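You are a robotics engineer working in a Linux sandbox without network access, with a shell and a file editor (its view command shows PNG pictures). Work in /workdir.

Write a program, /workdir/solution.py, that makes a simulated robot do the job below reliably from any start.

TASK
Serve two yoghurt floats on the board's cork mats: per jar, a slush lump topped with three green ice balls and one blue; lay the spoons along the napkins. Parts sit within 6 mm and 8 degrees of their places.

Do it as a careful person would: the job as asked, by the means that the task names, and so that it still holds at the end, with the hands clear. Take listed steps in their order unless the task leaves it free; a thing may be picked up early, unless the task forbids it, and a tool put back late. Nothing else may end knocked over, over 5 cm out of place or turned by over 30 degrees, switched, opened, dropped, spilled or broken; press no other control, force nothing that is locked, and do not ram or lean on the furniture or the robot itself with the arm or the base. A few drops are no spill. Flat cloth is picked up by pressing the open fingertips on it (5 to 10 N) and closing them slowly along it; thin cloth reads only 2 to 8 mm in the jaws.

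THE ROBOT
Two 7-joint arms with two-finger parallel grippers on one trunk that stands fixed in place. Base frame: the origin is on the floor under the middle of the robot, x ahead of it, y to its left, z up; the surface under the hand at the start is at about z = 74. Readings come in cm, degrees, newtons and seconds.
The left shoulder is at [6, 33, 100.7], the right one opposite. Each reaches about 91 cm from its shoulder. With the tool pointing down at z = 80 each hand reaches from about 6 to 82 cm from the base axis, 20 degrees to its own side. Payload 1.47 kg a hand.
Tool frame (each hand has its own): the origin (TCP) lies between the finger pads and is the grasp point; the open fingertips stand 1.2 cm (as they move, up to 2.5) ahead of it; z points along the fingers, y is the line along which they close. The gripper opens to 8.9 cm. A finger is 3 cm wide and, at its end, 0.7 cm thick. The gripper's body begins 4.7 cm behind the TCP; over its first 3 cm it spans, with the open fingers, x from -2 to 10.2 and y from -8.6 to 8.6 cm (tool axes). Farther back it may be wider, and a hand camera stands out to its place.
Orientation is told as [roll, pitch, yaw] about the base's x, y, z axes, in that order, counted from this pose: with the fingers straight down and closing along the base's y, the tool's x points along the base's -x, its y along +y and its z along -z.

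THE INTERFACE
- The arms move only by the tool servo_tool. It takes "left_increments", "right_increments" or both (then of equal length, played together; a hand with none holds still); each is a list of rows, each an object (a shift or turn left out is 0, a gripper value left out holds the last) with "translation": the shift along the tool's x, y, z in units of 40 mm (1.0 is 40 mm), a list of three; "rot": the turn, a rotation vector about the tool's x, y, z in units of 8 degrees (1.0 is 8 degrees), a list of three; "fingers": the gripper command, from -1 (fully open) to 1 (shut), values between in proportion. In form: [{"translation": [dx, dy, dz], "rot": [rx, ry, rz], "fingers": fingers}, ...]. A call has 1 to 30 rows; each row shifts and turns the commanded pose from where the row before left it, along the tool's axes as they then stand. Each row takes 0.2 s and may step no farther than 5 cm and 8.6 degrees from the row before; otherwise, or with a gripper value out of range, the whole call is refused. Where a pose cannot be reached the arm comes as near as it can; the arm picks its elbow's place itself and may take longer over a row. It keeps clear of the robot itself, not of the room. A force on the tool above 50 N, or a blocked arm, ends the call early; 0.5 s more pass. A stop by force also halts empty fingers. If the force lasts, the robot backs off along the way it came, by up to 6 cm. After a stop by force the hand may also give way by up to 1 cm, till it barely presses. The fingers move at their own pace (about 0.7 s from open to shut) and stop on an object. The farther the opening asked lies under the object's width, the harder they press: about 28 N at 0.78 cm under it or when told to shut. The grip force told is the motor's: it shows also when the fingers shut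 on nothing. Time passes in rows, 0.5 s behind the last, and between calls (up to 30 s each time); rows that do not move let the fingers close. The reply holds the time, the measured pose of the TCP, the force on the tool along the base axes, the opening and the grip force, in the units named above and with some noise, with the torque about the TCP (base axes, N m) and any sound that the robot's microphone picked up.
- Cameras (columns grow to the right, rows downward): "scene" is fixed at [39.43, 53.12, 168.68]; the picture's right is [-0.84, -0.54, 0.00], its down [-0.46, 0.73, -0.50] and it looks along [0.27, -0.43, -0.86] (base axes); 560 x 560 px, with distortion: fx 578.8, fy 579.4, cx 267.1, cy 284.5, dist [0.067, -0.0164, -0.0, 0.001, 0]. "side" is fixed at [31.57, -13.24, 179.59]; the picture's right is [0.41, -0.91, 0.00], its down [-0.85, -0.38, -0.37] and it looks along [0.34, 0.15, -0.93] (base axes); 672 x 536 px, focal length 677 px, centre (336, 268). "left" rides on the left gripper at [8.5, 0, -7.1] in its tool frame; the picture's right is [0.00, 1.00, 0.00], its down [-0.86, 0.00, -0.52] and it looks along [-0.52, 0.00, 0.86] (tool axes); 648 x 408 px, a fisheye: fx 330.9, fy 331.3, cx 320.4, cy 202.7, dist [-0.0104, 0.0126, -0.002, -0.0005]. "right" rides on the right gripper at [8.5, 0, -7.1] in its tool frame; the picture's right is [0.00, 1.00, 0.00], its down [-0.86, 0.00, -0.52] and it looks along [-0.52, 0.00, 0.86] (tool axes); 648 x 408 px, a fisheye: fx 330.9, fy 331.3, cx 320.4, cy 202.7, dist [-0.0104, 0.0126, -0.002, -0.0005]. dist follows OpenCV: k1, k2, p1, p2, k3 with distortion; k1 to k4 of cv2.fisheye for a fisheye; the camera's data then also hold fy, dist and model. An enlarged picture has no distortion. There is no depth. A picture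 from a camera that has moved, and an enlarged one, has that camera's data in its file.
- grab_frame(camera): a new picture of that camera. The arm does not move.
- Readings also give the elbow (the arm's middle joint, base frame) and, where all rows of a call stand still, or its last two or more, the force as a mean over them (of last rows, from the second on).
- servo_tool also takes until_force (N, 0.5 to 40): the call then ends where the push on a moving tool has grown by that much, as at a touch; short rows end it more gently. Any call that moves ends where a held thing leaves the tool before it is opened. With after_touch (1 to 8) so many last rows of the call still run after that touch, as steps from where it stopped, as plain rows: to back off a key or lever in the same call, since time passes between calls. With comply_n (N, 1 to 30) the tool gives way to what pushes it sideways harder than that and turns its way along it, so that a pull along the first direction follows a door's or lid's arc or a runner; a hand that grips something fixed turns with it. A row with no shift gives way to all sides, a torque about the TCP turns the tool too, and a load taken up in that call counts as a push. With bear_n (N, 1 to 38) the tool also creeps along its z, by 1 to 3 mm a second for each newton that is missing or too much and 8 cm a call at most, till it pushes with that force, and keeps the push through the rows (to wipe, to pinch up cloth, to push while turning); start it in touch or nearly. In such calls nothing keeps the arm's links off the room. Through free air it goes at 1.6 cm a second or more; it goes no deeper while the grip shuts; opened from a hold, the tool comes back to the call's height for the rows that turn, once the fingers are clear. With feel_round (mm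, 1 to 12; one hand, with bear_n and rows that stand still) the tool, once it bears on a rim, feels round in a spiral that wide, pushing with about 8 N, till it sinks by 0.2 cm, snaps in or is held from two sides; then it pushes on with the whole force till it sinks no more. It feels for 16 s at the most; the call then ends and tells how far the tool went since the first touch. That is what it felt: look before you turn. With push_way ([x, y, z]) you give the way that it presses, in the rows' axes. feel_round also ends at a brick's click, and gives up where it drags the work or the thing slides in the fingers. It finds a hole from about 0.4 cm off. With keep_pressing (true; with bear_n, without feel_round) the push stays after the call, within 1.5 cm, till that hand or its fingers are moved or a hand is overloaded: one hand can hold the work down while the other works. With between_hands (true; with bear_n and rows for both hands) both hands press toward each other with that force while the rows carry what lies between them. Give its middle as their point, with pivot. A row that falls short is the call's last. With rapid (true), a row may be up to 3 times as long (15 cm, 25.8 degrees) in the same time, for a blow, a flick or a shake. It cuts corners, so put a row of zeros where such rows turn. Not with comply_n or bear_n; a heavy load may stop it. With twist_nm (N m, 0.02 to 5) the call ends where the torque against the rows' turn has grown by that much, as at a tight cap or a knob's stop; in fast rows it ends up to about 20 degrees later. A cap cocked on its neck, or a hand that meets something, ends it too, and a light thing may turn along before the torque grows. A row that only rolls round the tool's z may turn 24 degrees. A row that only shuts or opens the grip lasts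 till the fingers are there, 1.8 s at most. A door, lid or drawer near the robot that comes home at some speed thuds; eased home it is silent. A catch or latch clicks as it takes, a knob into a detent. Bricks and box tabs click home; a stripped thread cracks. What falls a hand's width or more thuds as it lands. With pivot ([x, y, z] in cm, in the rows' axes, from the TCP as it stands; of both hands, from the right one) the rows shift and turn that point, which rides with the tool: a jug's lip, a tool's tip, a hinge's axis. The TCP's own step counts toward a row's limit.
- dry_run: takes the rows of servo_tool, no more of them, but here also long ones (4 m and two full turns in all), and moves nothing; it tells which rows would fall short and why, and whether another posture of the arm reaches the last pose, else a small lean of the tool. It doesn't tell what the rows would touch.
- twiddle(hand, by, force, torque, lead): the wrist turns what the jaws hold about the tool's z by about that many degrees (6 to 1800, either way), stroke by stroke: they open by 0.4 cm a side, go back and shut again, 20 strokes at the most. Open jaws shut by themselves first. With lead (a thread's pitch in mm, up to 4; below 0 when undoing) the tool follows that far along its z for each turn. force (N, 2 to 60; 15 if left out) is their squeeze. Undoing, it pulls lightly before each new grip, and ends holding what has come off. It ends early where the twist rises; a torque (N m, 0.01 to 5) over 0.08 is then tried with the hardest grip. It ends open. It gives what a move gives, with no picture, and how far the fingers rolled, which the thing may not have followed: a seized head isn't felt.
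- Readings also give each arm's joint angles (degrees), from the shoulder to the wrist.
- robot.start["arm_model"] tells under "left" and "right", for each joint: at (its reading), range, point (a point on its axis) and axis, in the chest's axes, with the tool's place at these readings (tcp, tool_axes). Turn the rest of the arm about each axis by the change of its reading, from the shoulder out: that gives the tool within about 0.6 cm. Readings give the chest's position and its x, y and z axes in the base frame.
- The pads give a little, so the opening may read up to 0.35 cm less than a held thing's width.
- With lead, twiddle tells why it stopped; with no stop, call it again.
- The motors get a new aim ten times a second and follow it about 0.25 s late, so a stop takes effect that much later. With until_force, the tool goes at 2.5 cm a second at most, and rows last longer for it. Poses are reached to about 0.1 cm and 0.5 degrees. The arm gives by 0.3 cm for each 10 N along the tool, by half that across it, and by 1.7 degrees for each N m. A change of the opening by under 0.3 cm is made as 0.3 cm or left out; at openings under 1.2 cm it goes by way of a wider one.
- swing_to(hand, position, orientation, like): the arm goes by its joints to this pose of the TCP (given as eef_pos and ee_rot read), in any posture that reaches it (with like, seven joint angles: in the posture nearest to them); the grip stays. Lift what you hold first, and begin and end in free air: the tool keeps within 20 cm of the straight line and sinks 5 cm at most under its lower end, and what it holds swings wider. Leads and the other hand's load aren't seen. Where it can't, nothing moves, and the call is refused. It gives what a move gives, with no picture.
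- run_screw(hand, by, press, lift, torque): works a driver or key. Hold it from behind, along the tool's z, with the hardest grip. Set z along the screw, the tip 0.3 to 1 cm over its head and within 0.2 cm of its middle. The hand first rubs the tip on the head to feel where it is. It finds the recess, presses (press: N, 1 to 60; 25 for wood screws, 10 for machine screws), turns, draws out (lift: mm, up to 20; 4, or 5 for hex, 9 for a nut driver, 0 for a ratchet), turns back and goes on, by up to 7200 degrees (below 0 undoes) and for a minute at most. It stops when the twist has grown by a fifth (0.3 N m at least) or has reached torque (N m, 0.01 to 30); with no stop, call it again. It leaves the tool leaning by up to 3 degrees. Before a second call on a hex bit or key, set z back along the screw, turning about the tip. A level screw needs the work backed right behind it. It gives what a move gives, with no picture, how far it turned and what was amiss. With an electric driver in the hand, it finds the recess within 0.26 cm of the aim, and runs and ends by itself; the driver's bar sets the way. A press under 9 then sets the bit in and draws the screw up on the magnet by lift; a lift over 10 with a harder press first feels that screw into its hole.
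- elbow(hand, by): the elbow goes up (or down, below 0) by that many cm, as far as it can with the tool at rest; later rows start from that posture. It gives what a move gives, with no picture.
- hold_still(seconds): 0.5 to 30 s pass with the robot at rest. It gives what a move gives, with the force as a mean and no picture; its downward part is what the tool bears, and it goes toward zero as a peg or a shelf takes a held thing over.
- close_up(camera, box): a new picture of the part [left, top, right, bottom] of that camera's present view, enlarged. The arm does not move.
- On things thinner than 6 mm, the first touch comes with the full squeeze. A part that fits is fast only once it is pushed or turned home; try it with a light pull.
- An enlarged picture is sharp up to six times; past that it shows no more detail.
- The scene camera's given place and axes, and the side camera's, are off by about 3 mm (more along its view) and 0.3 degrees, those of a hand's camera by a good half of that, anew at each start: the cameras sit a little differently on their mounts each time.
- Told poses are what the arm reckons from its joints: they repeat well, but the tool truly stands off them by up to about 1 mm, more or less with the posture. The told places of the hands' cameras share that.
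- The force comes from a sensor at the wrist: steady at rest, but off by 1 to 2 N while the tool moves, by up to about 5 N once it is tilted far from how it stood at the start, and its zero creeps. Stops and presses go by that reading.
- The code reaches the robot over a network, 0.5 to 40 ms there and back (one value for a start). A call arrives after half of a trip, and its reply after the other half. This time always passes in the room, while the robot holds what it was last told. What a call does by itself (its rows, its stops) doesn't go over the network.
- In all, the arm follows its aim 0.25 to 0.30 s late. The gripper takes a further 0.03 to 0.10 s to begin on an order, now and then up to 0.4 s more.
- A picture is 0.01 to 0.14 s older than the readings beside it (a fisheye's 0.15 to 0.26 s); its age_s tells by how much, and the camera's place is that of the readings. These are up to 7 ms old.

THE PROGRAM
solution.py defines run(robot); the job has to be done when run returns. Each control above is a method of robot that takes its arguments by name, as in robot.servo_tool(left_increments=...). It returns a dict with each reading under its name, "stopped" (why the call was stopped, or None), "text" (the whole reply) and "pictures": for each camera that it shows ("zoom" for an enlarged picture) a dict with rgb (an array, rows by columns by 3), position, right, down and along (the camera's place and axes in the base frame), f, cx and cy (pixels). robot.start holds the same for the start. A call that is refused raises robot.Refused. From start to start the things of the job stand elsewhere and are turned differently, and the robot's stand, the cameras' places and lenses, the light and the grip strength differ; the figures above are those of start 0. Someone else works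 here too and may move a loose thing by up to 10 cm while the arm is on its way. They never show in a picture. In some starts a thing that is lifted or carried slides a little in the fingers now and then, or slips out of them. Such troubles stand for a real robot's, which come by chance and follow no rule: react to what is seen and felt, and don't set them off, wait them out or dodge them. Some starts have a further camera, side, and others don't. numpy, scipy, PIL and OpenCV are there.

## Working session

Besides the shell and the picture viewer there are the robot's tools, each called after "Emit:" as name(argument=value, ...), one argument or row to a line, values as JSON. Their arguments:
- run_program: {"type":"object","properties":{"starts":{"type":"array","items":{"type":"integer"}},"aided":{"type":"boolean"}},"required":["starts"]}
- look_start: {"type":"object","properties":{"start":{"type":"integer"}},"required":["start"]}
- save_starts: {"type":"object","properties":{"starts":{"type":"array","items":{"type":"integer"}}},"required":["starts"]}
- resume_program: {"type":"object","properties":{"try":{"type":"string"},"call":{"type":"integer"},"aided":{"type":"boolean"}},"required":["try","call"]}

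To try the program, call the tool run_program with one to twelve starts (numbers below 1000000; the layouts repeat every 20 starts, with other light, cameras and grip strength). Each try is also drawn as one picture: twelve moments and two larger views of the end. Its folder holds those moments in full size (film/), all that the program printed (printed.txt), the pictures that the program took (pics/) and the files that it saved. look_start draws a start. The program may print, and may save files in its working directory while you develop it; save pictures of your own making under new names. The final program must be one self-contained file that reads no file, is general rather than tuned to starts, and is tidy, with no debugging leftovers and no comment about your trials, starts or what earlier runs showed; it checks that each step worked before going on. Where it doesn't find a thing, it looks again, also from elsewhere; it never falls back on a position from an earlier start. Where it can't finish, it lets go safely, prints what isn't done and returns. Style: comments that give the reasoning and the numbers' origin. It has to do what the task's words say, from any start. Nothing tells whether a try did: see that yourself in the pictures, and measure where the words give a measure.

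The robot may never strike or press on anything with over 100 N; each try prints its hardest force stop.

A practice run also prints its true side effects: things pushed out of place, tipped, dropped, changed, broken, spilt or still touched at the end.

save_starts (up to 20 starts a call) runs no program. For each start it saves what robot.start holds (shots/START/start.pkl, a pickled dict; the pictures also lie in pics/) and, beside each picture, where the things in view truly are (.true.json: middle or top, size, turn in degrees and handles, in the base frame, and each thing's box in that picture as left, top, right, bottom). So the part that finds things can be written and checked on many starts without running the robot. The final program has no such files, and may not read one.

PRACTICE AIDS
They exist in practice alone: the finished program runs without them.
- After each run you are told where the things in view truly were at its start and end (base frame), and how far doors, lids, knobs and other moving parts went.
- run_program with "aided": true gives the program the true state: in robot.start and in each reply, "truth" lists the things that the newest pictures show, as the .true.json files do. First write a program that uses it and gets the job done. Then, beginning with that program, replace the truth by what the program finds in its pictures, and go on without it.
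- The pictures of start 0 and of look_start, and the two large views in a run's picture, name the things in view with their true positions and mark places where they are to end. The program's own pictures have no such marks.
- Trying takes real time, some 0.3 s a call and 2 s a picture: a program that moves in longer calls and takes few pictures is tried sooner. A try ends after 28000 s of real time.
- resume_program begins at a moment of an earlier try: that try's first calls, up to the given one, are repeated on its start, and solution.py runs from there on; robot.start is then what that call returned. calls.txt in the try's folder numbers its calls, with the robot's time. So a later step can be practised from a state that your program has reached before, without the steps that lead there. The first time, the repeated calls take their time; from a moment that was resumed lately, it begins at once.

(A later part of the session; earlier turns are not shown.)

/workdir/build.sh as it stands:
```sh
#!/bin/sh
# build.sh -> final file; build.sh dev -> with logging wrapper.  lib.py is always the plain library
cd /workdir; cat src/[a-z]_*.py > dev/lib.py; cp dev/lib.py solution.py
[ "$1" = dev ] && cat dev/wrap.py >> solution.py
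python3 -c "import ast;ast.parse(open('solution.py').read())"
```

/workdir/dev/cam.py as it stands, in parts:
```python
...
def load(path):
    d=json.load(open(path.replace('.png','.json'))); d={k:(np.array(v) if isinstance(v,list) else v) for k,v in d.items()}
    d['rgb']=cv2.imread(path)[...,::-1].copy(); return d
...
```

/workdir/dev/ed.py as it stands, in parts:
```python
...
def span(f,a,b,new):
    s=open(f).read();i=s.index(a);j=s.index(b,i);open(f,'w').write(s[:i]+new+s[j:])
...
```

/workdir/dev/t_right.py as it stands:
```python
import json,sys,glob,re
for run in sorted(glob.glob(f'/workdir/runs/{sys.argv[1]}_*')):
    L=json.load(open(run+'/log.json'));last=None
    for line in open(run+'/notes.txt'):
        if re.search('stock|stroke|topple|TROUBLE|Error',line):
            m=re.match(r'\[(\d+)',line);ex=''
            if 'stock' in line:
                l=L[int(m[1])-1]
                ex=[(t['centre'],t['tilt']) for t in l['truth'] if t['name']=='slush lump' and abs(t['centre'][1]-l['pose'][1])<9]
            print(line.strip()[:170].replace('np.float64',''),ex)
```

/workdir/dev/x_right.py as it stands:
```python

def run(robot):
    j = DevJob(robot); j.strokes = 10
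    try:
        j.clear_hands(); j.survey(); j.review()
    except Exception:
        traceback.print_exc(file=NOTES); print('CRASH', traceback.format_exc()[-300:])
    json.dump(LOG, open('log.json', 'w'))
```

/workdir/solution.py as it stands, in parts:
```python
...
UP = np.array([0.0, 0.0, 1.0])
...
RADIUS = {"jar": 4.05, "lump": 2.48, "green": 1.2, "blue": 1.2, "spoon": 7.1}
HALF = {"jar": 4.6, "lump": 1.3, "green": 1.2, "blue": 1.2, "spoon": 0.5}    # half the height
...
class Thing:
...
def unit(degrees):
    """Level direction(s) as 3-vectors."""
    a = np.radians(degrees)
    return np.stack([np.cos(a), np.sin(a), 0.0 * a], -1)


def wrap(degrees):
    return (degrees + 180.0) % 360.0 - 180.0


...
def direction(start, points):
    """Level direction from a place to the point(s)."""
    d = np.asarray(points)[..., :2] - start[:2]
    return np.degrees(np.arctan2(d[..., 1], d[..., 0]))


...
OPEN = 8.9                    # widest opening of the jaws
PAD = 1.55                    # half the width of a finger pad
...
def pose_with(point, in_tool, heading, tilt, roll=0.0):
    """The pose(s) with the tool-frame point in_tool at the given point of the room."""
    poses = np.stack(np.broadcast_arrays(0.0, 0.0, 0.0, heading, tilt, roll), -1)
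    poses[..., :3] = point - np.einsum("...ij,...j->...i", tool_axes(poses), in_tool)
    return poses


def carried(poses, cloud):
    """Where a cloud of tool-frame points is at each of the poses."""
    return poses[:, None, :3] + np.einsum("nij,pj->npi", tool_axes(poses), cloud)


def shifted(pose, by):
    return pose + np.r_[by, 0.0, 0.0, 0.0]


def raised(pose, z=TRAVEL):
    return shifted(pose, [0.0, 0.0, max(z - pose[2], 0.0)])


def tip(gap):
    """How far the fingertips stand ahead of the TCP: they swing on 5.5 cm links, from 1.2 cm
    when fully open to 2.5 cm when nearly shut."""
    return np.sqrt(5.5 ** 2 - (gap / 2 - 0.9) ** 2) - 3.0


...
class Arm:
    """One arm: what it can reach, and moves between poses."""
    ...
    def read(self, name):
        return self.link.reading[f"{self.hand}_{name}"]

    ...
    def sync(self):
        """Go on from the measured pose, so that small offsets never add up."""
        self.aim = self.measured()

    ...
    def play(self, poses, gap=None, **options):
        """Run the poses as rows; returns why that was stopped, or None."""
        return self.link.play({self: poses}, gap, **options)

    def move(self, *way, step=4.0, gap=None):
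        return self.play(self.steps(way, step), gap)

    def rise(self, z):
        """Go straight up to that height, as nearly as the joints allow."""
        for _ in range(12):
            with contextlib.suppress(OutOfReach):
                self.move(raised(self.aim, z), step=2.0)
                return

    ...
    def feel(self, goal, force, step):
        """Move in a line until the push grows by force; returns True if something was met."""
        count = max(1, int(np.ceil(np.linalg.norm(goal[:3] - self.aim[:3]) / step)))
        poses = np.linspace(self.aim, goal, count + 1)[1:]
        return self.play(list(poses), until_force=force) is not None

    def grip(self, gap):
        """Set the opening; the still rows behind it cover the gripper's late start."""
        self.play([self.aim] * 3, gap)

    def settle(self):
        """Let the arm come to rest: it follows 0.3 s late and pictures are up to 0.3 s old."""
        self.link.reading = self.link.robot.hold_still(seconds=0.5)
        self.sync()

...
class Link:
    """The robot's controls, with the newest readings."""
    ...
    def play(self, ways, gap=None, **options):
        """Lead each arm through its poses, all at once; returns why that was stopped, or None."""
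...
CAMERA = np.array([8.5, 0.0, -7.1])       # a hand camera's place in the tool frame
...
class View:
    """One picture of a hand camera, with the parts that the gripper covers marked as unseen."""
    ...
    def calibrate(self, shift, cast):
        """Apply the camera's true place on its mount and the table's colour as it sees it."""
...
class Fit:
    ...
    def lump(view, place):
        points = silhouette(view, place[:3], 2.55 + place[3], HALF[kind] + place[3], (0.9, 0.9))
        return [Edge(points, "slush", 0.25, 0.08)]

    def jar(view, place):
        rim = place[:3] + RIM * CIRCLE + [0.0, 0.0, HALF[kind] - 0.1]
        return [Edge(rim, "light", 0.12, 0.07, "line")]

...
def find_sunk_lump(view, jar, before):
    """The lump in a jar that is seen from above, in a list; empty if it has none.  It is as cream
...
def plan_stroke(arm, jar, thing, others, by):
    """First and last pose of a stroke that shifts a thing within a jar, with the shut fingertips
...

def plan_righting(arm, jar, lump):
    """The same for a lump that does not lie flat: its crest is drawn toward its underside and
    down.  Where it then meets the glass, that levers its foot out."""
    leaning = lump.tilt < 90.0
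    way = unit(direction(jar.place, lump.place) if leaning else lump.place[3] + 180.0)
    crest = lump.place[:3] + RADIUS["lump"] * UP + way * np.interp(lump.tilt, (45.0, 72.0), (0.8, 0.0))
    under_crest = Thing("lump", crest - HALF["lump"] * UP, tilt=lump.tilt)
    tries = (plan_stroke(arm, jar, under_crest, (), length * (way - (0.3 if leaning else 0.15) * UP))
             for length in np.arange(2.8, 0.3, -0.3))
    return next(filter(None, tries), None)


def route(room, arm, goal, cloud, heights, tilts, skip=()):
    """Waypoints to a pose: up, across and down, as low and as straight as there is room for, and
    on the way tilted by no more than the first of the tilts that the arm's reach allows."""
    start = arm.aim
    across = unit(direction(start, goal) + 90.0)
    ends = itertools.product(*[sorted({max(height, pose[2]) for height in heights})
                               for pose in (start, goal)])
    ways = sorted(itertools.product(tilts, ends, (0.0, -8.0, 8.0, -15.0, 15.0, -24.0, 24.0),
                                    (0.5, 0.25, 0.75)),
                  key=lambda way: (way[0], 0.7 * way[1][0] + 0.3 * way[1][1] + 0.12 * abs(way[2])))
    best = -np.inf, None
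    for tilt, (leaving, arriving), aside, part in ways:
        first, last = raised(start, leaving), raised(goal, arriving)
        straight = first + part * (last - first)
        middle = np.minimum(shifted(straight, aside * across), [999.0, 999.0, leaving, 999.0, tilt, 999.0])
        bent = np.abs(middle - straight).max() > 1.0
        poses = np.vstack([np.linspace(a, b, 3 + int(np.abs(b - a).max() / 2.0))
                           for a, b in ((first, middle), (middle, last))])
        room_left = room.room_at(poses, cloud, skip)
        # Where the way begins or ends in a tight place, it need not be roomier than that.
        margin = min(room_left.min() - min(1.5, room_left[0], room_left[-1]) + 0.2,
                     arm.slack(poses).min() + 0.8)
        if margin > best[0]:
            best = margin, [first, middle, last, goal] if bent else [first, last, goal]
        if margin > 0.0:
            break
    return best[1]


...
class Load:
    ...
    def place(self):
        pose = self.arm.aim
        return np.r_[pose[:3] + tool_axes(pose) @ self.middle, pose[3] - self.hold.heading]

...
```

```bash
cd /workdir && cat > dev/x_lean.py <<'E'

def run(robot):
    link = Link(robot); arm = Arm(link, "right")
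    before = Thing("lump", np.array([0,0,0,231.]), True, 90.)
    def state():
        nonlocal before
        arm.rise(90.0); arm.move(pose_with(np.array([60.9,-6.8,99.]), CAMERA, 60., 16.), gap=OPEN); arm.settle()
        d = robot.grab_frame(camera="right"); tr = d["truth"]
        g = lambda n: [t for t in tr if t['name']==n and t['centre'][1]<0][0]
        J, L = g('glass jar'), g('slush lump')
        v = View(d["pictures"]["right"], arm.aim, arm.gap).calibrate(np.zeros(3), np.zeros(2))
        before = (find_sunk_lump(v, np.array(J['centre']), before) or [before])[0]
        print('   jar', J['centre'], 'lump', np.array(L['centre'])-J['centre'], 'tilt', L['tilt'], 'seen', before.place[3].round(), before.tilt)
        return np.array(J['centre']), np.array(L['centre']), L['tilt']
    J, L, t = state()
    for tilt, reach, force in VARIANTS:
        if t < 5 or t > 170: break
        arm.grip(0.0)
        h = wrap(before.place[3] + 180.0); d = unit(h); side = (L - J) * [1,1,0] - ((L - J) @ d) * d
        start = (L - J) @ d
        edge = np.array([PAD, 0, tip(0.0)])
        at = lambda r, z: pose_with(np.r_[(J + r*d + side)[:2], z], edge, h, tilt)
        arm.move(raised(at(start, 84.2)), at(start, 84.2), step=2.0)
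        met = arm.feel(at(start, 82.0), 1.5, 0.07); out = []
        a0 = arm.aim.copy()
        for part in range(2):
            way = np.linspace(arm.aim, shifted(arm.aim, (reach-start)/2*d), 16)[1:]
            st = arm.play(list(way), bear_n=force); arm.sync()
            p = carried(arm.aim[None], edge[None])[0,0]
            out.append('%s r %.2f z %.2f F %s' % (st, (p-J)@d, p[2], np.array(arm.read("contact_force"))))
        st = arm.play([arm.aim]*10, bear_n=force); arm.sync(); p = carried(arm.aim[None], edge[None])[0,0]
        out.append('%s r %.2f z %.2f F %s' % (st, (p-J)@d, p[2], np.array(arm.read("contact_force"))))
        print(tilt, round(start,2), reach, force, met, *out, sep=' | ')
        J, L, t = state()
VARIANTS = [(-8., 2.55, 2.0), (-8., 2.55, 2.0), (-8., 2.55, 3.5), (-8., 2.55, 3.5), (-16., 2.35, 3.0)]
E
./build.sh dev; cat dev/x_lean.py >> solution.py
```

```text
(no output)
```

Emit:
resume_program(
  try="022_start169",
  call=160,
  aided=true,
)

```text
start 169: the program ran to its end; ended at 361 s after 54 calls; force stops 0; side effects: fl glass1 is still touched; picture: runs/032_start169/film.png
truly, at the start (base frame, cm): serving board middle [61.5, -1.6, 74.9], turned -97.0 degrees; glass jar middle [82.7, 17.2, 78.6], turned 86.0 degrees; slush lump middle [56.2, 30.4, 75.7], turned -125.0 degrees; float spoon middle [71.4, -26.4, 76.1], turned -87.0 degrees; green ice ball middle [39.4, -9.7, 75.2], turned -155.0 degrees; green ice ball middle [50.0, -44.8, 75.2], turned -50.0 degrees; green ice ball middle [31.0, -21.4, 75.2], turned 159.0 degrees; blue ice ball middle [49.7, 7.0, 75.2], turned -97.0 degrees; glass jar middle [84.1, 31.7, 78.6], turned 138.0 degrees; slush lump middle [51.7, 23.9, 75.7],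 turned -125.0 degrees; float spoon middle [71.6, -31.6, 76.1], turned -87.0 degrees; green ice ball middle [44.7, -18.5, 75.2], turned -91.0 degrees; green ice ball middle [76.0, -19.0, 75.2], turned 168.0 degrees; green ice ball middle [59.7, -43.2, 75.2], turned -35.0 degrees; blue ice ball middle [45.7, -34.8, 75.2], turned -89.0 degrees; ice ball mould middle [55.5, -29.0, 74.4], turned -90.0 degrees
truly, at the end (base frame, cm): serving board middle [61.5, -1.5, 74.9], turned -97.0 degrees; glass jar middle [61.0, -6.7, 79.8], turned 69.0 degrees; slush lump middle [61.6, 10.3, 80.0], turned -169.0 degrees; float spoon middle [71.4, -26.4, 76.1], turned -87.0 degrees; green ice ball middle [39.4, -9.7, 75.2], turned -155.0 degrees; green ice ball middle [50.0, -44.8, 75.2], turned -50.0 degrees; green ice ball middle [31.0, -21.4, 75.2], turned 159.0 degrees; blue ice ball middle [49.7, 7.0, 75.2], turned -97.0 degrees; glass jar middle [62.3, 9.7, 80.0], turned 93.0 degrees; slush lump middle [60.6, -5.8, 81.0], turned -24.0 degrees; float spoon middle [71.6, -31.6, 76.1], turned -87.0 degrees; green ice ball middle [44.7, -18.5, 75.2], turned -91.0 degrees; green ice ball middle [76.0, -19.0, 75.2], turned 168.0 degrees; green ice ball middle [59.7, -43.2, 75.2], turned -35.0 degrees; blue ice ball middle [45.7, -34.8, 75.2], turned -89.0 degrees; ice ball mould middle [55.5, -29.0, 74.4], turned -90.0 degrees
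   jar [61.1, -6.7, 79.8] lump [-0.5  0.9  1.2] tilt 94 seen 232.0 95.0
-8.0 | 0.39 | 2.55 | 2.0 | True | None r 1.43 z 86.82 F [-4.8 -4.3  2. ] | None r 2.38 z 86.61 F [-9.3 -7.8  2.2] | None r 2.38 z 86.58 F [-9.1 -7.7  2.4]
   jar [61.1, -6.7, 79.8] lump [-0.5  0.9  1.2] tilt 94 seen 231.0 90.0
-8.0 | 0.38 | 2.55 | 2.0 | True | None r 1.61 z 85.16 F [-4.7 -6.5  2.7] | None r 2.49 z 85.13 F [ -8.3 -10.4   2.9] | None r 2.56 z 85.12 F [ -8.2 -10.6   2.9]
   jar [61.1, -6.7, 79.8] lump [-0.5  0.9  1.2] tilt 94 seen 231.0 90.0
-8.0 | 0.39 | 2.55 | 3.5 | True | None r 1.33 z 83.89 F [-3.9 -7.7  4.1] | None r 2.22 z 83.68 F [ -8.1 -12.4   5.4] | None r 2.26 z 83.61 F [ -8.4 -12.6   5.7]
   jar [61.0, -6.7, 79.8] lump [-0.4  0.9  1.2] tilt 94 seen 232.0 90.0
-8.0 | 0.46 | 2.55 | 3.5 | True | None r 1.31 z 84.07 F [-3.7 -7.4  3.7] | None r 2.27 z 83.75 F [ -7.8 -12.2   5.5] | None r 2.28 z 83.75 F [ -8.3 -12.2   5.5]
   jar [61.0, -6.7, 79.8] lump [-0.4  0.9  1.2] tilt 95 seen 231.0 90.0
-16.0 | 0.45 | 2.35 | 3.0 | True | None r 2.07 z 84.66 F [-4.  -3.1  3.8] | None r 2.80 z 84.47 F [-9.2 -7.3  5.8] | None r 2.79 z 84.47 F [-8.4 -6.9  4.8]
   jar [61.0, -6.7, 79.8] lump [-0.4  0.9  1.2] tilt 95 seen 231.0 90.0
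```

```bash
cd /workdir && python3 -c "
import json;L=json.load(open('runs/022_start169/log.json'));print(L[25]['hand'],L[25]['pose']);L=json.load(open('runs/031_start169/log.json'));print([(l['hand'],l['t']) for l in L[8:13]])"; awk '$2>312 && $2<318' runs/031_start169/calls.txt
```

```text
left [55.65, -3.52, 89.57, -29.999999999999986, 16.2, -0.1]
[('left', None), ('left', None), ('right', None), ('right', None), ('right', None)]
201 313.6 s servo_tool
202 314.6 s hold_still
203 314.7 s grab_frame
204 317.1 s servo_tool
```

Emit:
resume_program(
  try="031_start169",
  call=202,
  aided=true,
)

```text
start 169: the program ran to its end; ended at 431 s after 54 calls; force stops 0; side effects: none; picture: runs/033_start169/film.png
truly, at the start (base frame, cm): serving board middle [61.5, -1.6, 74.9], turned -97.0 degrees; glass jar middle [82.7, 17.2, 78.6], turned 86.0 degrees; slush lump middle [56.2, 30.4, 75.7], turned -125.0 degrees; float spoon middle [71.4, -26.4, 76.1], turned -87.0 degrees; green ice ball middle [39.4, -9.7, 75.2], turned -155.0 degrees; green ice ball middle [50.0, -44.8, 75.2], turned -50.0 degrees; green ice ball middle [31.0, -21.4, 75.2], turned 159.0 degrees; blue ice ball middle [49.7, 7.0, 75.2], turned -97.0 degrees; glass jar middle [84.1, 31.7, 78.6], turned 138.0 degrees; slush lump middle [51.7, 23.9, 75.7], turned -125.0 degrees; float spoon middle [71.6, -31.6, 76.1], turned -87.0 degrees; green ice ball middle [44.7, -18.5, 75.2], turned -91.0 degrees; green ice ball middle [76.0, -19.0, 75.2], turned 168.0 degrees; green ice ball middle [59.7, -43.2, 75.2], turned -35.0 degrees; blue ice ball middle [45.7, -34.8, 75.2], turned -89.0 degrees; ice ball mould middle [55.5, -29.0, 74.4], turned -90.0 degrees
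truly, at the end (base frame, cm): serving board middle [61.5, -1.5, 74.9], turned -97.0 degrees; glass jar middle [61.0, -6.6, 79.8], turned 69.0 degrees; slush lump middle [62.8, 9.1, 79.9], turned -154.0 degrees; float spoon middle [71.4, -26.4, 76.1], turned -87.0 degrees; green ice ball middle [39.4, -9.7, 75.2], turned -155.0 degrees; green ice ball middle [50.0, -44.8, 75.2], turned -50.0 degrees; green ice ball middle [31.0, -21.4, 75.2], turned 159.0 degrees; blue ice ball middle [49.7, 7.0, 75.2], turned -97.0 degrees; glass jar middle [63.0, 9.3, 79.8], turned 107.0 degrees; slush lump middle [61.0, -6.2, 81.0], turned 18.0 degrees; float spoon middle [71.6, -31.6, 76.1], turned -87.0 degrees; green ice ball middle [44.7, -18.5, 75.2], turned -91.0 degrees; green ice ball middle [76.0, -19.0, 75.2], turned 168.0 degrees; green ice ball middle [59.7, -43.2, 75.2], turned -35.0 degrees; blue ice ball middle [45.7, -34.8, 75.2], turned -89.0 degrees; ice ball mould middle [55.5, -29.0, 74.4], turned -90.0 degrees
   jar [61.1, -6.7, 79.8] lump [-0.5  0.9  1.2] tilt 94 seen 232.0 90.0
-8.0 | 0.39 | 2.55 | 2.0 | True | None r 1.45 z 83.57 F [-0.2 -1.3  2.2] | None r 2.46 z 83.48 F [-1.1 -1.6  2.4] | None r 2.46 z 83.48 F [-0.9 -1.6  2.2]
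   jar [61.0, -6.7, 79.8] lump [-0.2  0.7  1.2] tilt 96 seen 248.0 90.0
-8.0 | 0.57 | 2.55 | 2.0 | True | None r 1.65 z 83.58 F [-0.5 -0.3  3. ] | None r 2.66 z 83.37 F [-0.3 -0.2  1.9] | None r 2.67 z 83.36 F [-0.7  0.   2.2]
   jar [61.0, -6.7, 79.8] lump [-0.1  0.6  1.2] tilt 96 seen 259.0 90.0
-8.0 | 0.57 | 2.55 | 3.5 | True | None r 1.65 z 83.52 F [ 0.1 -0.2  3.1] | None r 2.67 z 83.42 F [-0.4 -0.2  3.2] | None r 2.69 z 83.41 F [-0.4 -0.4  3.7]
   jar [61.0, -6.6, 79.8] lump [-0.1  0.5  1.2] tilt 96 seen 263.0 90.0
-8.0 | 0.48 | 2.55 | 3.5 | True | None r 1.61 z 83.49 F [-0.4 -0.1  4. ] | None r 2.57 z 83.51 F [-0.9 -1.4  3.3] | None r 2.58 z 83.51 F [-1.2 -1.   3.2]
   jar [61.0, -6.6, 79.8] lump [0.  0.5 1.2] tilt 96 seen 267.0 90.0
-16.0 | 0.5 | 2.35 | 3.0 | True | None r 1.40 z 83.53 F [-0.3 -0.5  2.9] | None r 2.30 z 83.41 F [-0.9 -0.9  3.2] | None r 2.33 z 83.38 F [-0.4  0.   3.1]
   jar [61.0, -6.6, 79.8] lump [0.  0.4 1.2] tilt 96 seen 273.0 90.0
```

```bash
cd /workdir && python3 - <<'E'
s=open('dev/x_lean.py').read()
a=s.index("        for part in range(2):");b=s.index("        J, L, t = state()\nVAR")
s=s[:a]+'''        def peek():
            F = np.array(arm.read("contact_force")); p = carried(arm.aim[None], edge[None])[0,0]
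            L = [t for t in robot.grab_frame(camera="side")["truth"] + robot.grab_frame(camera="right")["truth"] if t['name']=='slush lump' and t['centre'][1]<0][0]
            return 'r%.2f z%.2f H%.1f N%.1f s%.1f t%d' % ((p-J)@d, p[2], F@d, F[2], (L['centre']-J)@d, L['tilt'])
        out.append(peek())
        for part in range(4):
            way = np.linspace(arm.aim, shifted(arm.aim, (reach-start)/4*d), 9)[1:]
            st = arm.play(list(way), bear_n=force); arm.sync(); out.append(peek())
        arm.feel(shifted(arm.aim, -1.5*UP), 2.5, 0.1); out.append(peek())
        print(tilt, round(start,2), reach, force, met, *out, sep=' | ')
'''+s[b:]
s=s.replace('robot.grab_frame(camera="side")["truth"] + ','robot.grab_frame(camera="scene")["truth"] + ')
s=s[:s.index("VARIANTS = [")]+"VARIANTS = [(-8., 2.55, 2.0), (-8., 2.55, 2.0), (-24., 2.2, 3.0)]\n"
open('dev/x_lean.py','w').write(s)
E
./build.sh dev; cat dev/x_lean.py >> solution.py
```

```text
(no output)
```

Emit:
resume_program(
  try="031_start169",
  call=202,
  aided=true,
)

```text
start 169: the program ran to its end; ended at 387 s after 76 calls; force stops 0; side effects: none; picture: runs/034_start169/film.png
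truly, at the start (base frame, cm): serving board middle [61.5, -1.6, 74.9], turned -97.0 degrees; glass jar middle [82.7, 17.2, 78.6], turned 86.0 degrees; slush lump middle [56.2, 30.4, 75.7], turned -125.0 degrees; float spoon middle [71.4, -26.4, 76.1], turned -87.0 degrees; green ice ball middle [39.4, -9.7, 75.2], turned -155.0 degrees; green ice ball middle [50.0, -44.8, 75.2], turned -50.0 degrees; green ice ball middle [31.0, -21.4, 75.2], turned 159.0 degrees; blue ice ball middle [49.7, 7.0, 75.2], turned -97.0 degrees; glass jar middle [84.1, 31.7, 78.6], turned 138.0 degrees; slush lump middle [51.7, 23.9, 75.7], turned -125.0 degrees; float spoon middle [71.6, -31.6, 76.1], turned -87.0 degrees; green ice ball middle [44.7, -18.5, 75.2], turned -91.0 degrees; green ice ball middle [76.0, -19.0, 75.2], turned 168.0 degrees; green ice ball middle [59.7, -43.2, 75.2], turned -35.0 degrees; blue ice ball middle [45.7, -34.8, 75.2], turned -89.0 degrees; ice ball mould middle [55.5, -29.0, 74.4], turned -90.0 degrees
truly, at the end (base frame, cm): serving board middle [61.5, -1.5, 74.9], turned -97.0 degrees; glass jar middle [60.7, -6.5, 79.8], turned 60.0 degrees; slush lump middle [62.8, 9.1, 79.9], turned -154.0 degrees; float spoon middle [71.4, -26.4, 76.1], turned -87.0 degrees; green ice ball middle [39.4, -9.7, 75.2], turned -155.0 degrees; green ice ball middle [50.0, -44.8, 75.2], turned -50.0 degrees; green ice ball middle [31.0, -21.4, 75.2], turned 159.0 degrees; blue ice ball middle [49.7, 7.0, 75.2], turned -97.0 degrees; glass jar middle [63.0, 9.2, 79.8], turned 107.0 degrees; slush lump middle [60.6, -5.9, 81.0], turned -1.0 degrees; float spoon middle [71.6, -31.6, 76.1], turned -87.0 degrees; green ice ball middle [44.7, -18.5, 75.2],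 turned -91.0 degrees; green ice ball middle [76.0, -19.0, 75.2], turned 168.0 degrees; green ice ball middle [59.7, -43.2, 75.2], turned -35.0 degrees; blue ice ball middle [45.7, -34.8, 75.2], turned -89.0 degrees; ice ball mould middle [55.5, -29.0, 74.4], turned -90.0 degrees
   jar [61.1, -6.7, 79.8] lump [-0.5  0.9  1.2] tilt 94 seen 232.0 90.0
-8.0 | 0.39 | 2.55 | 2.0 | True | r0.51 z83.62 H-0.4 N-0.2 s0.4 t95 | r0.93 z83.55 H-0.8 N2.2 s0.5 t91 | r1.54 z83.55 H-0.9 N2.5 s0.8 t86 | r2.16 z83.50 H-0.3 N1.8 s1.0 t82 | r2.61 z83.48 H-2.1 N2.6 s1.3 t79 | r2.60 z83.48 H-1.9 N1.1 s1.3 t79
   jar [60.7, -6.5, 79.8] lump [-0.1  0.6  1.2] tilt 96 seen 242.0 90.0
-8.0 | 0.48 | 2.55 | 2.0 | True | r0.54 z83.61 H-0.4 N0.3 s0.5 t96 | r1.04 z83.53 H-0.9 N3.1 s0.8 t90 | r1.49 z83.57 H-0.5 N2.2 s1.0 t85 | r1.94 z83.55 H-1.1 N2.3 s1.2 t81 | r2.40 z83.56 H-1.3 N2.2 s1.3 t80 | r2.41 z83.56 H-1.0 N1.4 s1.3 t79
   jar [60.7, -6.5, 79.8] lump [-0.1  0.6  1.2] tilt 96 seen 248.0 90.0
-24.0 | 0.52 | 2.2 | 3.0 | True | r0.54 z83.60 H-0.3 N-0.2 s0.5 t96 | r0.77 z83.47 H-0.9 N3.6 s0.6 t94 | r1.27 z83.52 H-0.2 N3.6 s0.9 t88 | r1.70 z83.52 H-0.1 N3.5 s1.1 t83 | r2.14 z83.47 H0.3 N3.4 s1.3 t78 | r2.17 z83.51 H-0.2 N1.3 s1.3 t78
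   jar [60.7, -6.5, 79.8] lump [-0.1  0.6  1.2] tilt 96 seen 253.0 90.0
```

```bash
cd /workdir && python3 - <<'E'
import sys;sys.path.insert(0,'dev');from ed import *
span(E_,"def plan_righting(","def route(",'''def plan_righting(arm, jar, lump):
    """The same for a lump that does not lie flat.  Its crest is drawn toward its underside as far
    as the fingers can go, and downward once it leans: the glass then levers its foot out."""
    leaning = lump.tilt < 90.0
    way = unit(direction(jar.place, lump.place) if leaning else lump.place[3] + 180.0)
    crest = (lump.place[:3] + RADIUS["lump"] * UP
             + way * np.interp(lump.tilt, (45.0, 68.0, 90.0), (0.8, 0.15, -0.4)))
    under_crest = Thing("lump", crest - HALF["lump"] * UP, tilt=lump.tilt)
    tries = (plan_stroke(arm, jar, under_crest, (), length * (way - 0.3 * leaning * UP))
             for length in np.arange(2.8, 0.3, -0.3))
    return next(filter(None, tries), None)


''')
E
./build.sh dev; sed -i 's/j.strokes = 10/j.strokes = 12/' dev/x_right.py; cat dev/x_right.py >> solution.py
```

```text
(no output)
```

Emit:
resume_program(
  try="022_start169",
  call=160,
  aided=true,
)

```text
start 169: the program ran to its end; ended at 501 s after 155 calls; force stops 0; side effects: none; picture: runs/035_start169/film.png
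truly, at the start (base frame, cm): serving board middle [61.5, -1.6, 74.9], turned -97.0 degrees; glass jar middle [82.7, 17.2, 78.6], turned 86.0 degrees; slush lump middle [56.2, 30.4, 75.7], turned -125.0 degrees; float spoon middle [71.4, -26.4, 76.1], turned -87.0 degrees; green ice ball middle [39.4, -9.7, 75.2], turned -155.0 degrees; green ice ball middle [50.0, -44.8, 75.2], turned -50.0 degrees; green ice ball middle [31.0, -21.4, 75.2], turned 159.0 degrees; blue ice ball middle [49.7, 7.0, 75.2], turned -97.0 degrees; glass jar middle [84.1, 31.7, 78.6], turned 138.0 degrees; slush lump middle [51.7, 23.9, 75.7], turned -125.0 degrees; float spoon middle [71.6, -31.6, 76.1], turned -87.0 degrees; green ice ball middle [44.7, -18.5, 75.2], turned -91.0 degrees; green ice ball middle [76.0, -19.0, 75.2], turned 168.0 degrees; green ice ball middle [59.7, -43.2, 75.2], turned -35.0 degrees; blue ice ball middle [45.7, -34.8, 75.2], turned -89.0 degrees; ice ball mould middle [55.5, -29.0, 74.4], turned -90.0 degrees
truly, at the end (base frame, cm): serving board middle [61.5, -1.5, 74.9], turned -97.0 degrees; glass jar middle [60.9, -6.6, 79.8], turned 67.0 degrees; slush lump middle [62.8, 9.1, 79.9], turned -154.0 degrees; float spoon middle [71.4, -26.4, 76.1], turned -87.0 degrees; green ice ball middle [39.4, -9.7, 75.2], turned -155.0 degrees; green ice ball middle [50.0, -44.8, 75.2], turned -50.0 degrees; green ice ball middle [31.0, -21.4, 75.2], turned 159.0 degrees; blue ice ball middle [49.7, 7.0, 75.2], turned -97.0 degrees; glass jar middle [63.0, 9.3, 79.8], turned 107.0 degrees; slush lump middle [60.9, -6.7, 79.9], turned 48.0 degrees; float spoon middle [71.6, -31.6, 76.1], turned -87.0 degrees; green ice ball middle [44.7, -18.5, 75.2],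 turned -91.0 degrees; green ice ball middle [76.0, -19.0, 75.2], turned 168.0 degrees; green ice ball middle [59.7, -43.2, 75.2], turned -35.0 degrees; blue ice ball middle [45.7, -34.8, 75.2], turned -89.0 degrees; ice ball mould middle [55.5, -29.0, 74.4], turned -90.0 degrees
```

```bash
cd /workdir && python3 dev/t_right.py 035 | grep -v topple
```

```text
[10 t300] stock [-0.16 -0.17] off 0.23 [] [([62.8, 9.1, 79.9], 0)]
[12 t314] stock [-0.5   0.81] off 0.95 [((231.5380596263895), 90.0)] [([60.6, -5.8, 81.0], 94)]
[12 t336] stroke [-64.57   0.    -8.  ] [1.55 1.96 0.  ] -0.05 -0.8 1.4 [-0.2 -1.7  2.4] 
[13 t341] stock [-0.45  0.85] off 0.96 [((231.57171043598973), 90.0)] [([60.7, -5.7, 81.0], 96)]
[13 t366] stroke [-64.61   8.    -8.  ] [1.55 1.96 0.  ] -0.05 -0.6 1.0 [-0.4 -0.5  0.4] 
[14 t370] stock [-0.38  0.81] off 0.9 [((233.16750673070706), 90.0)] [([60.7, -5.7, 81.0], 96)]
[14 t391] stroke [-64.59   8.    -8.  ] [1.5 2.  0. ] -0.02 -0.5 0.9 [-0.4 -0.4  1.6] 
[15 t395] stock [-0.28  0.81] off 0.86 [((236.82317392387435), 90.0)] [([60.8, -5.7, 81.0], 96)]
[15 t415] stroke [-64.57   0.    -8.  ] [1.2  1.84 0.  ] -0.05 -0.7 1.2 [-0.5 -1.7  2. ] 
[16 t420] stock [-0.04  0.69] off 0.69 [((239.7826211021739), 95.0)] [([60.9, -5.9, 81.0], 96)]
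[16 t444] stroke [-64.53   0.    -8.  ] [1.11 1.9  0.  ] -0.05 0.2 0.9 [-1.  -1.7  4. ] 
[17 t449] stock [0.07 0.1 ] off 0.12 [((249.33440235421682), 90.0)] [([61.1, -6.4, 81.0], 96)]
[17 t474] stroke [-49.53  32.    -8.  ] [0.88 2.34 0.  ] -0.05 -0.7 0.8 [-1.2 -0.8  1.7] 
[18 t479] stock [ 0.35 -0.79] off 0.86 [] [([61.3, -7.4, 79.9], 180)]
[18 t496] stroke [-49.5   0.    0. ] [-0.35  0.7   0.  ] 0.08 -0.6 1.4 [-0.1 -1.   1.7] 
[19 t501] stock [-0.08 -0.11] off 0.14 [] [([60.9, -6.7, 79.9], 180)]
```

```bash
cd /workdir && cat dev/x_drop.py | head -50; grep -n "release\|took\|aim" runs/022_start169/notes.txt | cut -c1-150 | head; awk '$2>195 && $2<215' runs/022_start169/calls.txt | tr '\n' ';'; ls runs | grep -E "^02[3-6]"; for r in runs/02[3-6]*; do echo $r; head -c 1500 $r/printed.txt; done | head -90
```

```text
# experiment: drop a lump on the table from the jar's depth, in several ways
def run(robot):
    job=DevJob(robot);job.clear_hands();job.survey();room=job.room
    styles=[16.,24.,32.,40.,48.]
    lump=room.loose('lump')[0]
    P=np.array(list(itertools.product(np.arange(36.,70.,2),np.arange(-40.,41.,2),[TABLE])))
    c=room.clearance(P,(TABLE,lump))*room.area[cells(P)]-0.1*np.abs(P[:,1])
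    spot=Goal(np.r_[P[c.argmax()][:2],TABLE+1.3,0.])
    job.note('spot',spot.place,c.max())
    for n in range(30):
        lean=styles[n%5]
        try:
            plan=plan_move(room,job.arms,[lump],spot);arm=plan.arm
            job.take(plan)
            p=job.put_pose(spot)
            pose=pose_with(spot.place[:3]+[0,0,4.8],job.load.middle,p[3],p[4]+(lean if p[4]+lean<50 else -lean))
            job.travel(arm,shifted(pose,[0,0,1.]));arm.move(pose);arm.trim(pose)
            def truth():
                d=robot.grab_frame(camera=arm.hand);T=[t for t in d['truth'] if t['name']=='slush lump']
                return min(T,key=lambda t:apart(t['centre'],spot.place))
            a=truth();g=arm.gap
            job.load=None;arm.grip(5.6);arm.move(shifted(arm.aim,[0,0,3.]));arm.move(arm.aim*[1,1,1,1,0,1]+[0,0,3,0,10,0])
            b=truth();e=np.subtract(b['centre'],a['centre'])
            job.note('DROP',lean,'gap',g,'tilt0',a['tilt'],'fwd',e@unit(pose[3]),'side',e@unit(pose[3]+90),'dz',e[2],'tilt',b['tilt'],'dyaw',wrap(b['yaw']-a['yaw']))
            lump.place=np.r_[b['centre'],0.]
            if 20<b['tilt']<160:
                rest=[t for t in room.loose('lump') if t is not lump]
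                if not rest: break
                lump.served=True;lump=rest[0];spot.place[1]+=8
        except (Trouble,robot.Refused) as t:
            job.clear_hands();job.survey()
            if not room.loose('lump'): break
            lump=min(room.loose('lump'),key=lambda t:apart(t.place,spot.place))
6:[10 t69] took [84.13 31.76 78.6   0.  ] [-0.13 -0.    1.68] 7.76 23.0
9:[11 t82] release [ 62.5    9.55  81.39 -30.1   24.    -0.  ] 7.76 23.0 [ 0.   0.  -2.3]
13:[14 t116] took [82.65 17.21 78.6   0.  ] [-0.12  0.    1.74] 7.64 23.5
16:[15 t129] release [ 60.6   -6.37  81.93 -30.4   24.1    0.2 ] 7.56 20.9 [ 0.2 -0.4 -2. ]
19:[18 t152] took [56.21 30.43 75.75  0.02] [0.02 0.   2.22] 4.84 2.7
22:[19 t165] aim [-0.   -0.04  4.9 ] [0. 0.] []
23:[19 t165] release [ 63.02   9.31  86.92 -30.1   -0.1   -0.  ] 4.84 2.3 [-0.3 -0.3 -0.2]
33:[24 t236] took [51.69 23.88 75.75  0.01] [ 0.03 -0.    2.23] 4.84 2.2
36:[25 t249] aim [ 0.02 -0.03  4.93] [0. 0.] []
37:[25 t249] release [ 61.06  -6.62  86.96 -29.9    0.    -0.2 ] 4.84 2.6 [ 0.1 -0.1 -0.5]
120 196.0 s servo_tool;121 197.8 s servo_tool;122 199.1 s servo_tool;123 203.3 s servo_tool;124 204.3 s hold_still;125 205.2 s servo_tool;126 206.3 s hold_still;127 207.0 s servo_tool;128 208.1 s hold_still;129 208.8 s servo_tool;130 209.8 s hold_still;131 212.3 s servo_tool;132 213.5 s servo_tool;023_start106
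023_start127
023_start169
024_start106
024_start127
024_start169
024_start211
025_start106
025_start127
025_start169
025_start211
026_start106
026_start127
026_start169
026_start211
runs/023_start106
runs/023_start127
runs/023_start169
runs/024_start106
Traceback (most recent call last):
  File "solution.py", line 1838, in run
    b=truth();e=np.subtract(b['centre'],a['centre'])
  File "solution.py", line 1835, in truth
    return min(T,key=lambda t:apart(t['centre'],spot.place))
ValueError: min() iterable argument is empty
runs/024_start127
runs/024_start169
runs/024_start211
runs/025_start106
runs/025_start127
runs/025_start169
runs/025_start211
runs/026_start106
runs/026_start127
runs/026_start169
runs/026_start211
```

```bash
cd /workdir && for r in runs/023*; do echo $r; grep DROP $r/notes.txt | cut -d' ' -f3- | cut -c1-110; done | head -100
```

```text
runs/023_start106
DROP C gap 4.84 tilt0 0 fwd 0.0 side 0.0 dz -4.8 tilt 0 dyaw 0.0
DROP D gap 4.88 tilt0 1 fwd 1.37 side -0.37 dz -5.5 tilt 0 dyaw -6.0
DROP E gap 4.84 tilt0 1 fwd 2.37 side -0.71 dz -4.3 tilt 0 dyaw -8.0
DROP A gap 4.84 tilt0 1 fwd -0.53 side -0.08 dz -4.8 tilt 0 dyaw 1.0
DROP B gap 4.84 tilt0 0 fwd -0.62 side -0.13 dz -4.7 tilt 0 dyaw 4.0
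DROP C gap 4.84 tilt0 0 fwd 4.63 side -0.22 dz -4.8 tilt 0 dyaw -5.0
DROP D gap 4.84 tilt0 0 fwd 0.05 side -6.09 dz -5.5 tilt 0 dyaw 14.0
DROP E gap 4.88 tilt0 0 fwd 0.0 side 0.0 dz -4.4 tilt 0 dyaw 0.0
DROP A gap 4.88 tilt0 0 fwd 0.15 side 0.55 dz -4.8 tilt 0 dyaw 1.0
DROP B gap 4.84 tilt0 0 fwd 0.25 side 0.37 dz -4.8 tilt 0 dyaw 1.0
DROP C gap 4.84 tilt0 0 fwd -0.11 side 0.4 dz -4.8 tilt 0 dyaw -9.0
DROP D gap 4.84 tilt0 1 fwd 0.65 side -1.13 dz -5.5 tilt 0 dyaw -6.0
DROP E gap 4.8 tilt0 0 fwd -5.25 side 0.09 dz -4.3 tilt 0 dyaw 2.0
DROP A gap 4.8 tilt0 0 fwd -4.67 side 0.88 dz -4.8 tilt 0 dyaw 4.0
DROP B gap 4.84 tilt0 0 fwd 1.43 side 0.13 dz -4.8 tilt 0 dyaw 10.0
DROP C gap 4.84 tilt0 0 fwd 0.0 side 0.0 dz -4.8 tilt 0 dyaw 1.0
DROP D gap 4.88 tilt0 0 fwd 0.48 side 0.16 dz -5.5 tilt 0 dyaw 2.0
DROP A gap 4.84 tilt0 1 fwd -0.05 side -0.72 dz -4.8 tilt 0 dyaw 0.0
DROP B gap 4.84 tilt0 1 fwd -0.93 side 2.01 dz -4.8 tilt 0 dyaw -2.0
DROP C gap 4.84 tilt0 0 fwd 0.22 side 1.63 dz -4.8 tilt 0 dyaw -3.0
DROP D gap 4.84 tilt0 0 fwd 0.56 side -1.18 dz -5.5 tilt 0 dyaw -22.0
DROP E gap 4.8 tilt0 0 fwd 4.54 side 0.54 dz -4.3 tilt 0 dyaw 72.0
runs/023_start127
DROP A gap 4.83 tilt0 1 fwd -0.45 side -0.78 dz -4.8 tilt 0 dyaw 2.0
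DROP B gap 4.81 tilt0 1 fwd -2.33 side 5.16 dz -4.8 tilt 0 dyaw -3.0
DROP C gap 4.83 tilt0 0 fwd 0.71 side -4.1 dz -4.8 tilt 0 dyaw -3.0
DROP D gap 4.83 tilt0 1 fwd -0.14 side -1.41 dz -5.5 tilt 0 dyaw 2.0
DROP E gap 4.81 tilt0 0 fwd 0.64 side -0.35 dz -4.3 tilt 0 dyaw 6.0
DROP A gap 4.81 tilt0 0 fwd 4.88 side -0.21 dz -4.8 tilt 0 dyaw -5.0
DROP B gap 4.81 tilt0 0 fwd 0.64 side 0.07 dz -4.8 tilt 0 dyaw -3.0
DROP C gap 4.81 tilt0 0 fwd 0.78 side -1.2 dz -4.8 tilt 0 dyaw 0.0
DROP D gap 4.83 tilt0 0 fwd -0.07 side -1.34 dz -5.6 tilt 0 dyaw -2.0
DROP E gap 4.81 tilt0 1 fwd -1.91 side -4.03 dz -4.4 tilt 0 dyaw 0.0
DROP B gap 4.81 tilt0 2 fwd 0.26 side 5.05 dz -4.7 tilt 0 dyaw -12.0
DROP C gap 4.83 tilt0 0 fwd -0.0 side -1.13 dz -4.8 tilt 0 dyaw 7.0
DROP D gap 4.83 tilt0 0 fwd -3.68 side 3.54 dz -5.5 tilt 0 dyaw -14.0
DROP E gap 4.83 tilt0 1 fwd -0.26 side 0.15 dz -4.3 tilt 0 dyaw 4.0
DROP A gap 4.83 tilt0 0 fwd 0.99 side -0.28 dz -4.8 tilt 0 dyaw 0.0
DROP B gap 4.83 tilt0 1 fwd 1.13 side 0.99 dz -4.9 tilt 0 dyaw 1.0
DROP C gap 4.87 tilt0 0 fwd 0.92 side 4.6 dz -3.7 tilt 96 dyaw 93.0
runs/023_start169
DROP A gap 4.88 tilt0 0 fwd 0.78 side 0.64 dz -4.8 tilt 0 dyaw 14.0
DROP B gap 4.76 tilt0 5 fwd 1.63 side -2.05 dz -4.4 tilt 0 dyaw -16.0
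DROP C gap 4.88 tilt0 0 fwd -0.28 side -0.71 dz -4.8 tilt 0 dyaw 4.0
DROP E gap 4.84 tilt0 0 fwd -2.83 side 0.1 dz -4.3 tilt 0 dyaw 2.0
DROP B gap 4.84 tilt0 1 fwd -1.34 side -2.62 dz -4.8 tilt 0 dyaw -1.0
DROP C gap 4.88 tilt0 0 fwd -0.36 side 6.03 dz -4.7 tilt 180 dyaw 61.0
DROP D gap 4.88 tilt0 179 fwd -1.75 side 6.84 dz -5.5 tilt 180 dyaw 15.0
DROP E gap 4.88 tilt0 180 fwd 2.55 side -0.71 dz -3.2 tilt 84 dyaw 33.0
```

```bash
cd /workdir && grep -h DROP runs/024*/notes.txt | cut -d' ' -f3- | sort -k2,2n | cut -c1-110 | awk '{printf "%s t0 %s fwd %s side %s tilt %s | ", $2,$6,$8,$10,$14; if (NR%3==0) print ""}'
```

```text
16.0 t0 168 fwd 4.31 side -0.21 tilt 96 | 16.0 t0 16 fwd 1.5 side 0.2 tilt 0 | 16.0 t0 16 fwd 2.22 side 0.6 tilt 0 | 
16.0 t0 16 fwd 3.23 side -0.07 tilt 0 | 16.0 t0 16 fwd 6.78 side 0.98 tilt 0 | 16.0 t0 16 fwd 9.11 side -3.17 tilt 180 | 
16.0 t0 15 fwd 3.93 side 2.39 tilt 0 | 16.0 t0 16 fwd 2.12 side -1.41 tilt 0 | 16.0 t0 16 fwd 5.71 side 6.3 tilt 180 | 
16.0 t0 16 fwd 8.08 side -0.19 tilt 180 | 16.0 t0 16 fwd 1.34 side -0.21 tilt 0 | 16.0 t0 16 fwd 0.26 side -0.17 tilt 0 | 
16.0 t0 16 fwd 1.67 side 0.07 tilt 0 | 16.0 t0 16 fwd 5.18 side 2.34 tilt 0 | 16.0 t0 16 fwd 8.69 side 7.3 tilt 180 | 
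16.0 t0 164 fwd 0.96 side 0.88 tilt 96 | 16.0 t0 17 fwd 6.55 side 0.11 tilt 0 | 16.0 t0 17 fwd 9.34 side 0.09 tilt 180 | 
16.0 t0 16 fwd 1.05 side 0.44 tilt 0 | 16.0 t0 151 fwd 8.49 side -1.56 tilt 0 | 24.0 t0 22 fwd 7.98 side -4.63 tilt 180 | 
24.0 t0 24 fwd 10.29 side 3.17 tilt 180 | 24.0 t0 24 fwd 11.6 side -1.14 tilt 180 | 24.0 t0 24 fwd 9.18 side 3.1 tilt 180 | 
24.0 t0 156 fwd 8.7 side 7.33 tilt 0 | 24.0 t0 24 fwd 7.57 side -1.34 tilt 180 | 24.0 t0 24 fwd 8.3 side 1.22 tilt 180 | 
24.0 t0 24 fwd 9.31 side 0.07 tilt 180 | 24.0 t0 156 fwd 4.68 side 1.46 tilt 180 | 24.0 t0 24 fwd -5.71 side -4.11 tilt 96 | 
24.0 t0 24 fwd 10.31 side -1.31 tilt 180 | 24.0 t0 24 fwd 7.24 side -2.35 tilt 180 | 24.0 t0 24 fwd 7.72 side -0.93 tilt 180 | 
24.0 t0 156 fwd 5.46 side -0.12 tilt 180 | 24.0 t0 156 fwd 6.51 side -2.37 tilt 180 | 24.0 t0 24 fwd 7.88 side 0.06 tilt 180 | 
24.0 t0 24 fwd 9.8 side -0.14 tilt 180 | 32.0 t0 148 fwd 7.74 side 4.59 tilt 0 | 32.0 t0 148 fwd 9.08 side 0.28 tilt 0 | 
32.0 t0 148 fwd 7.85 side -5.73 tilt 0 | 32.0 t0 148 fwd 9.77 side 4.48 tilt 0 | 32.0 t0 32 fwd 8.09 side -2.61 tilt 180 | 
32.0 t0 148 fwd 14.23 side 4.85 tilt 166 | 32.0 t0 148 fwd 4.16 side 7.79 tilt 0 | 32.0 t0 148 fwd 5.95 side 4.82 tilt 0 | 
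32.0 t0 148 fwd 8.33 side 4.81 tilt 0 | 32.0 t0 148 fwd 8.52 side 3.2 tilt 0 | 32.0 t0 148 fwd 9.48 side -5.64 tilt 0 | 
32.0 t0 148 fwd 9.49 side 1.56 tilt 0 | 32.0 t0 149 fwd 11.31 side 8.98 tilt 0 | 32.0 t0 149 fwd 8.94 side 4.88 tilt 0 | 
32.0 t0 148 fwd 10.3 side 0.97 tilt 0 | 32.0 t0 148 fwd 8.69 side 1.5 tilt 0 | 40.0 t0 140 fwd 9.41 side 0.7 tilt 0 | 
40.0 t0 40 fwd 1.03 side 0.82 tilt 0 | 40.0 t0 40 fwd 10.11 side -1.91 tilt 180 | 40.0 t0 40 fwd 10.21 side -0.69 tilt 180 | 
40.0 t0 40 fwd 0.58 side -0.01 tilt 0 | 40.0 t0 40 fwd 0.73 side -0.27 tilt 0 | 48.0 t0 44 fwd 3.89 side -2.47 tilt 0 | 
48.0 t0 132 fwd 2.97 side 0.57 tilt 180 | 48.0 t0 48 fwd 4.66 side -0.08 tilt 0 | 48.0 t0 48 fwd 5.23 side 0.13 tilt 0 | 
48.0 t0 132 fwd 6.24 side 0.6 tilt 180 | 48.0 t0 48 fwd 1.99 side -0.24 tilt 0 | 
```

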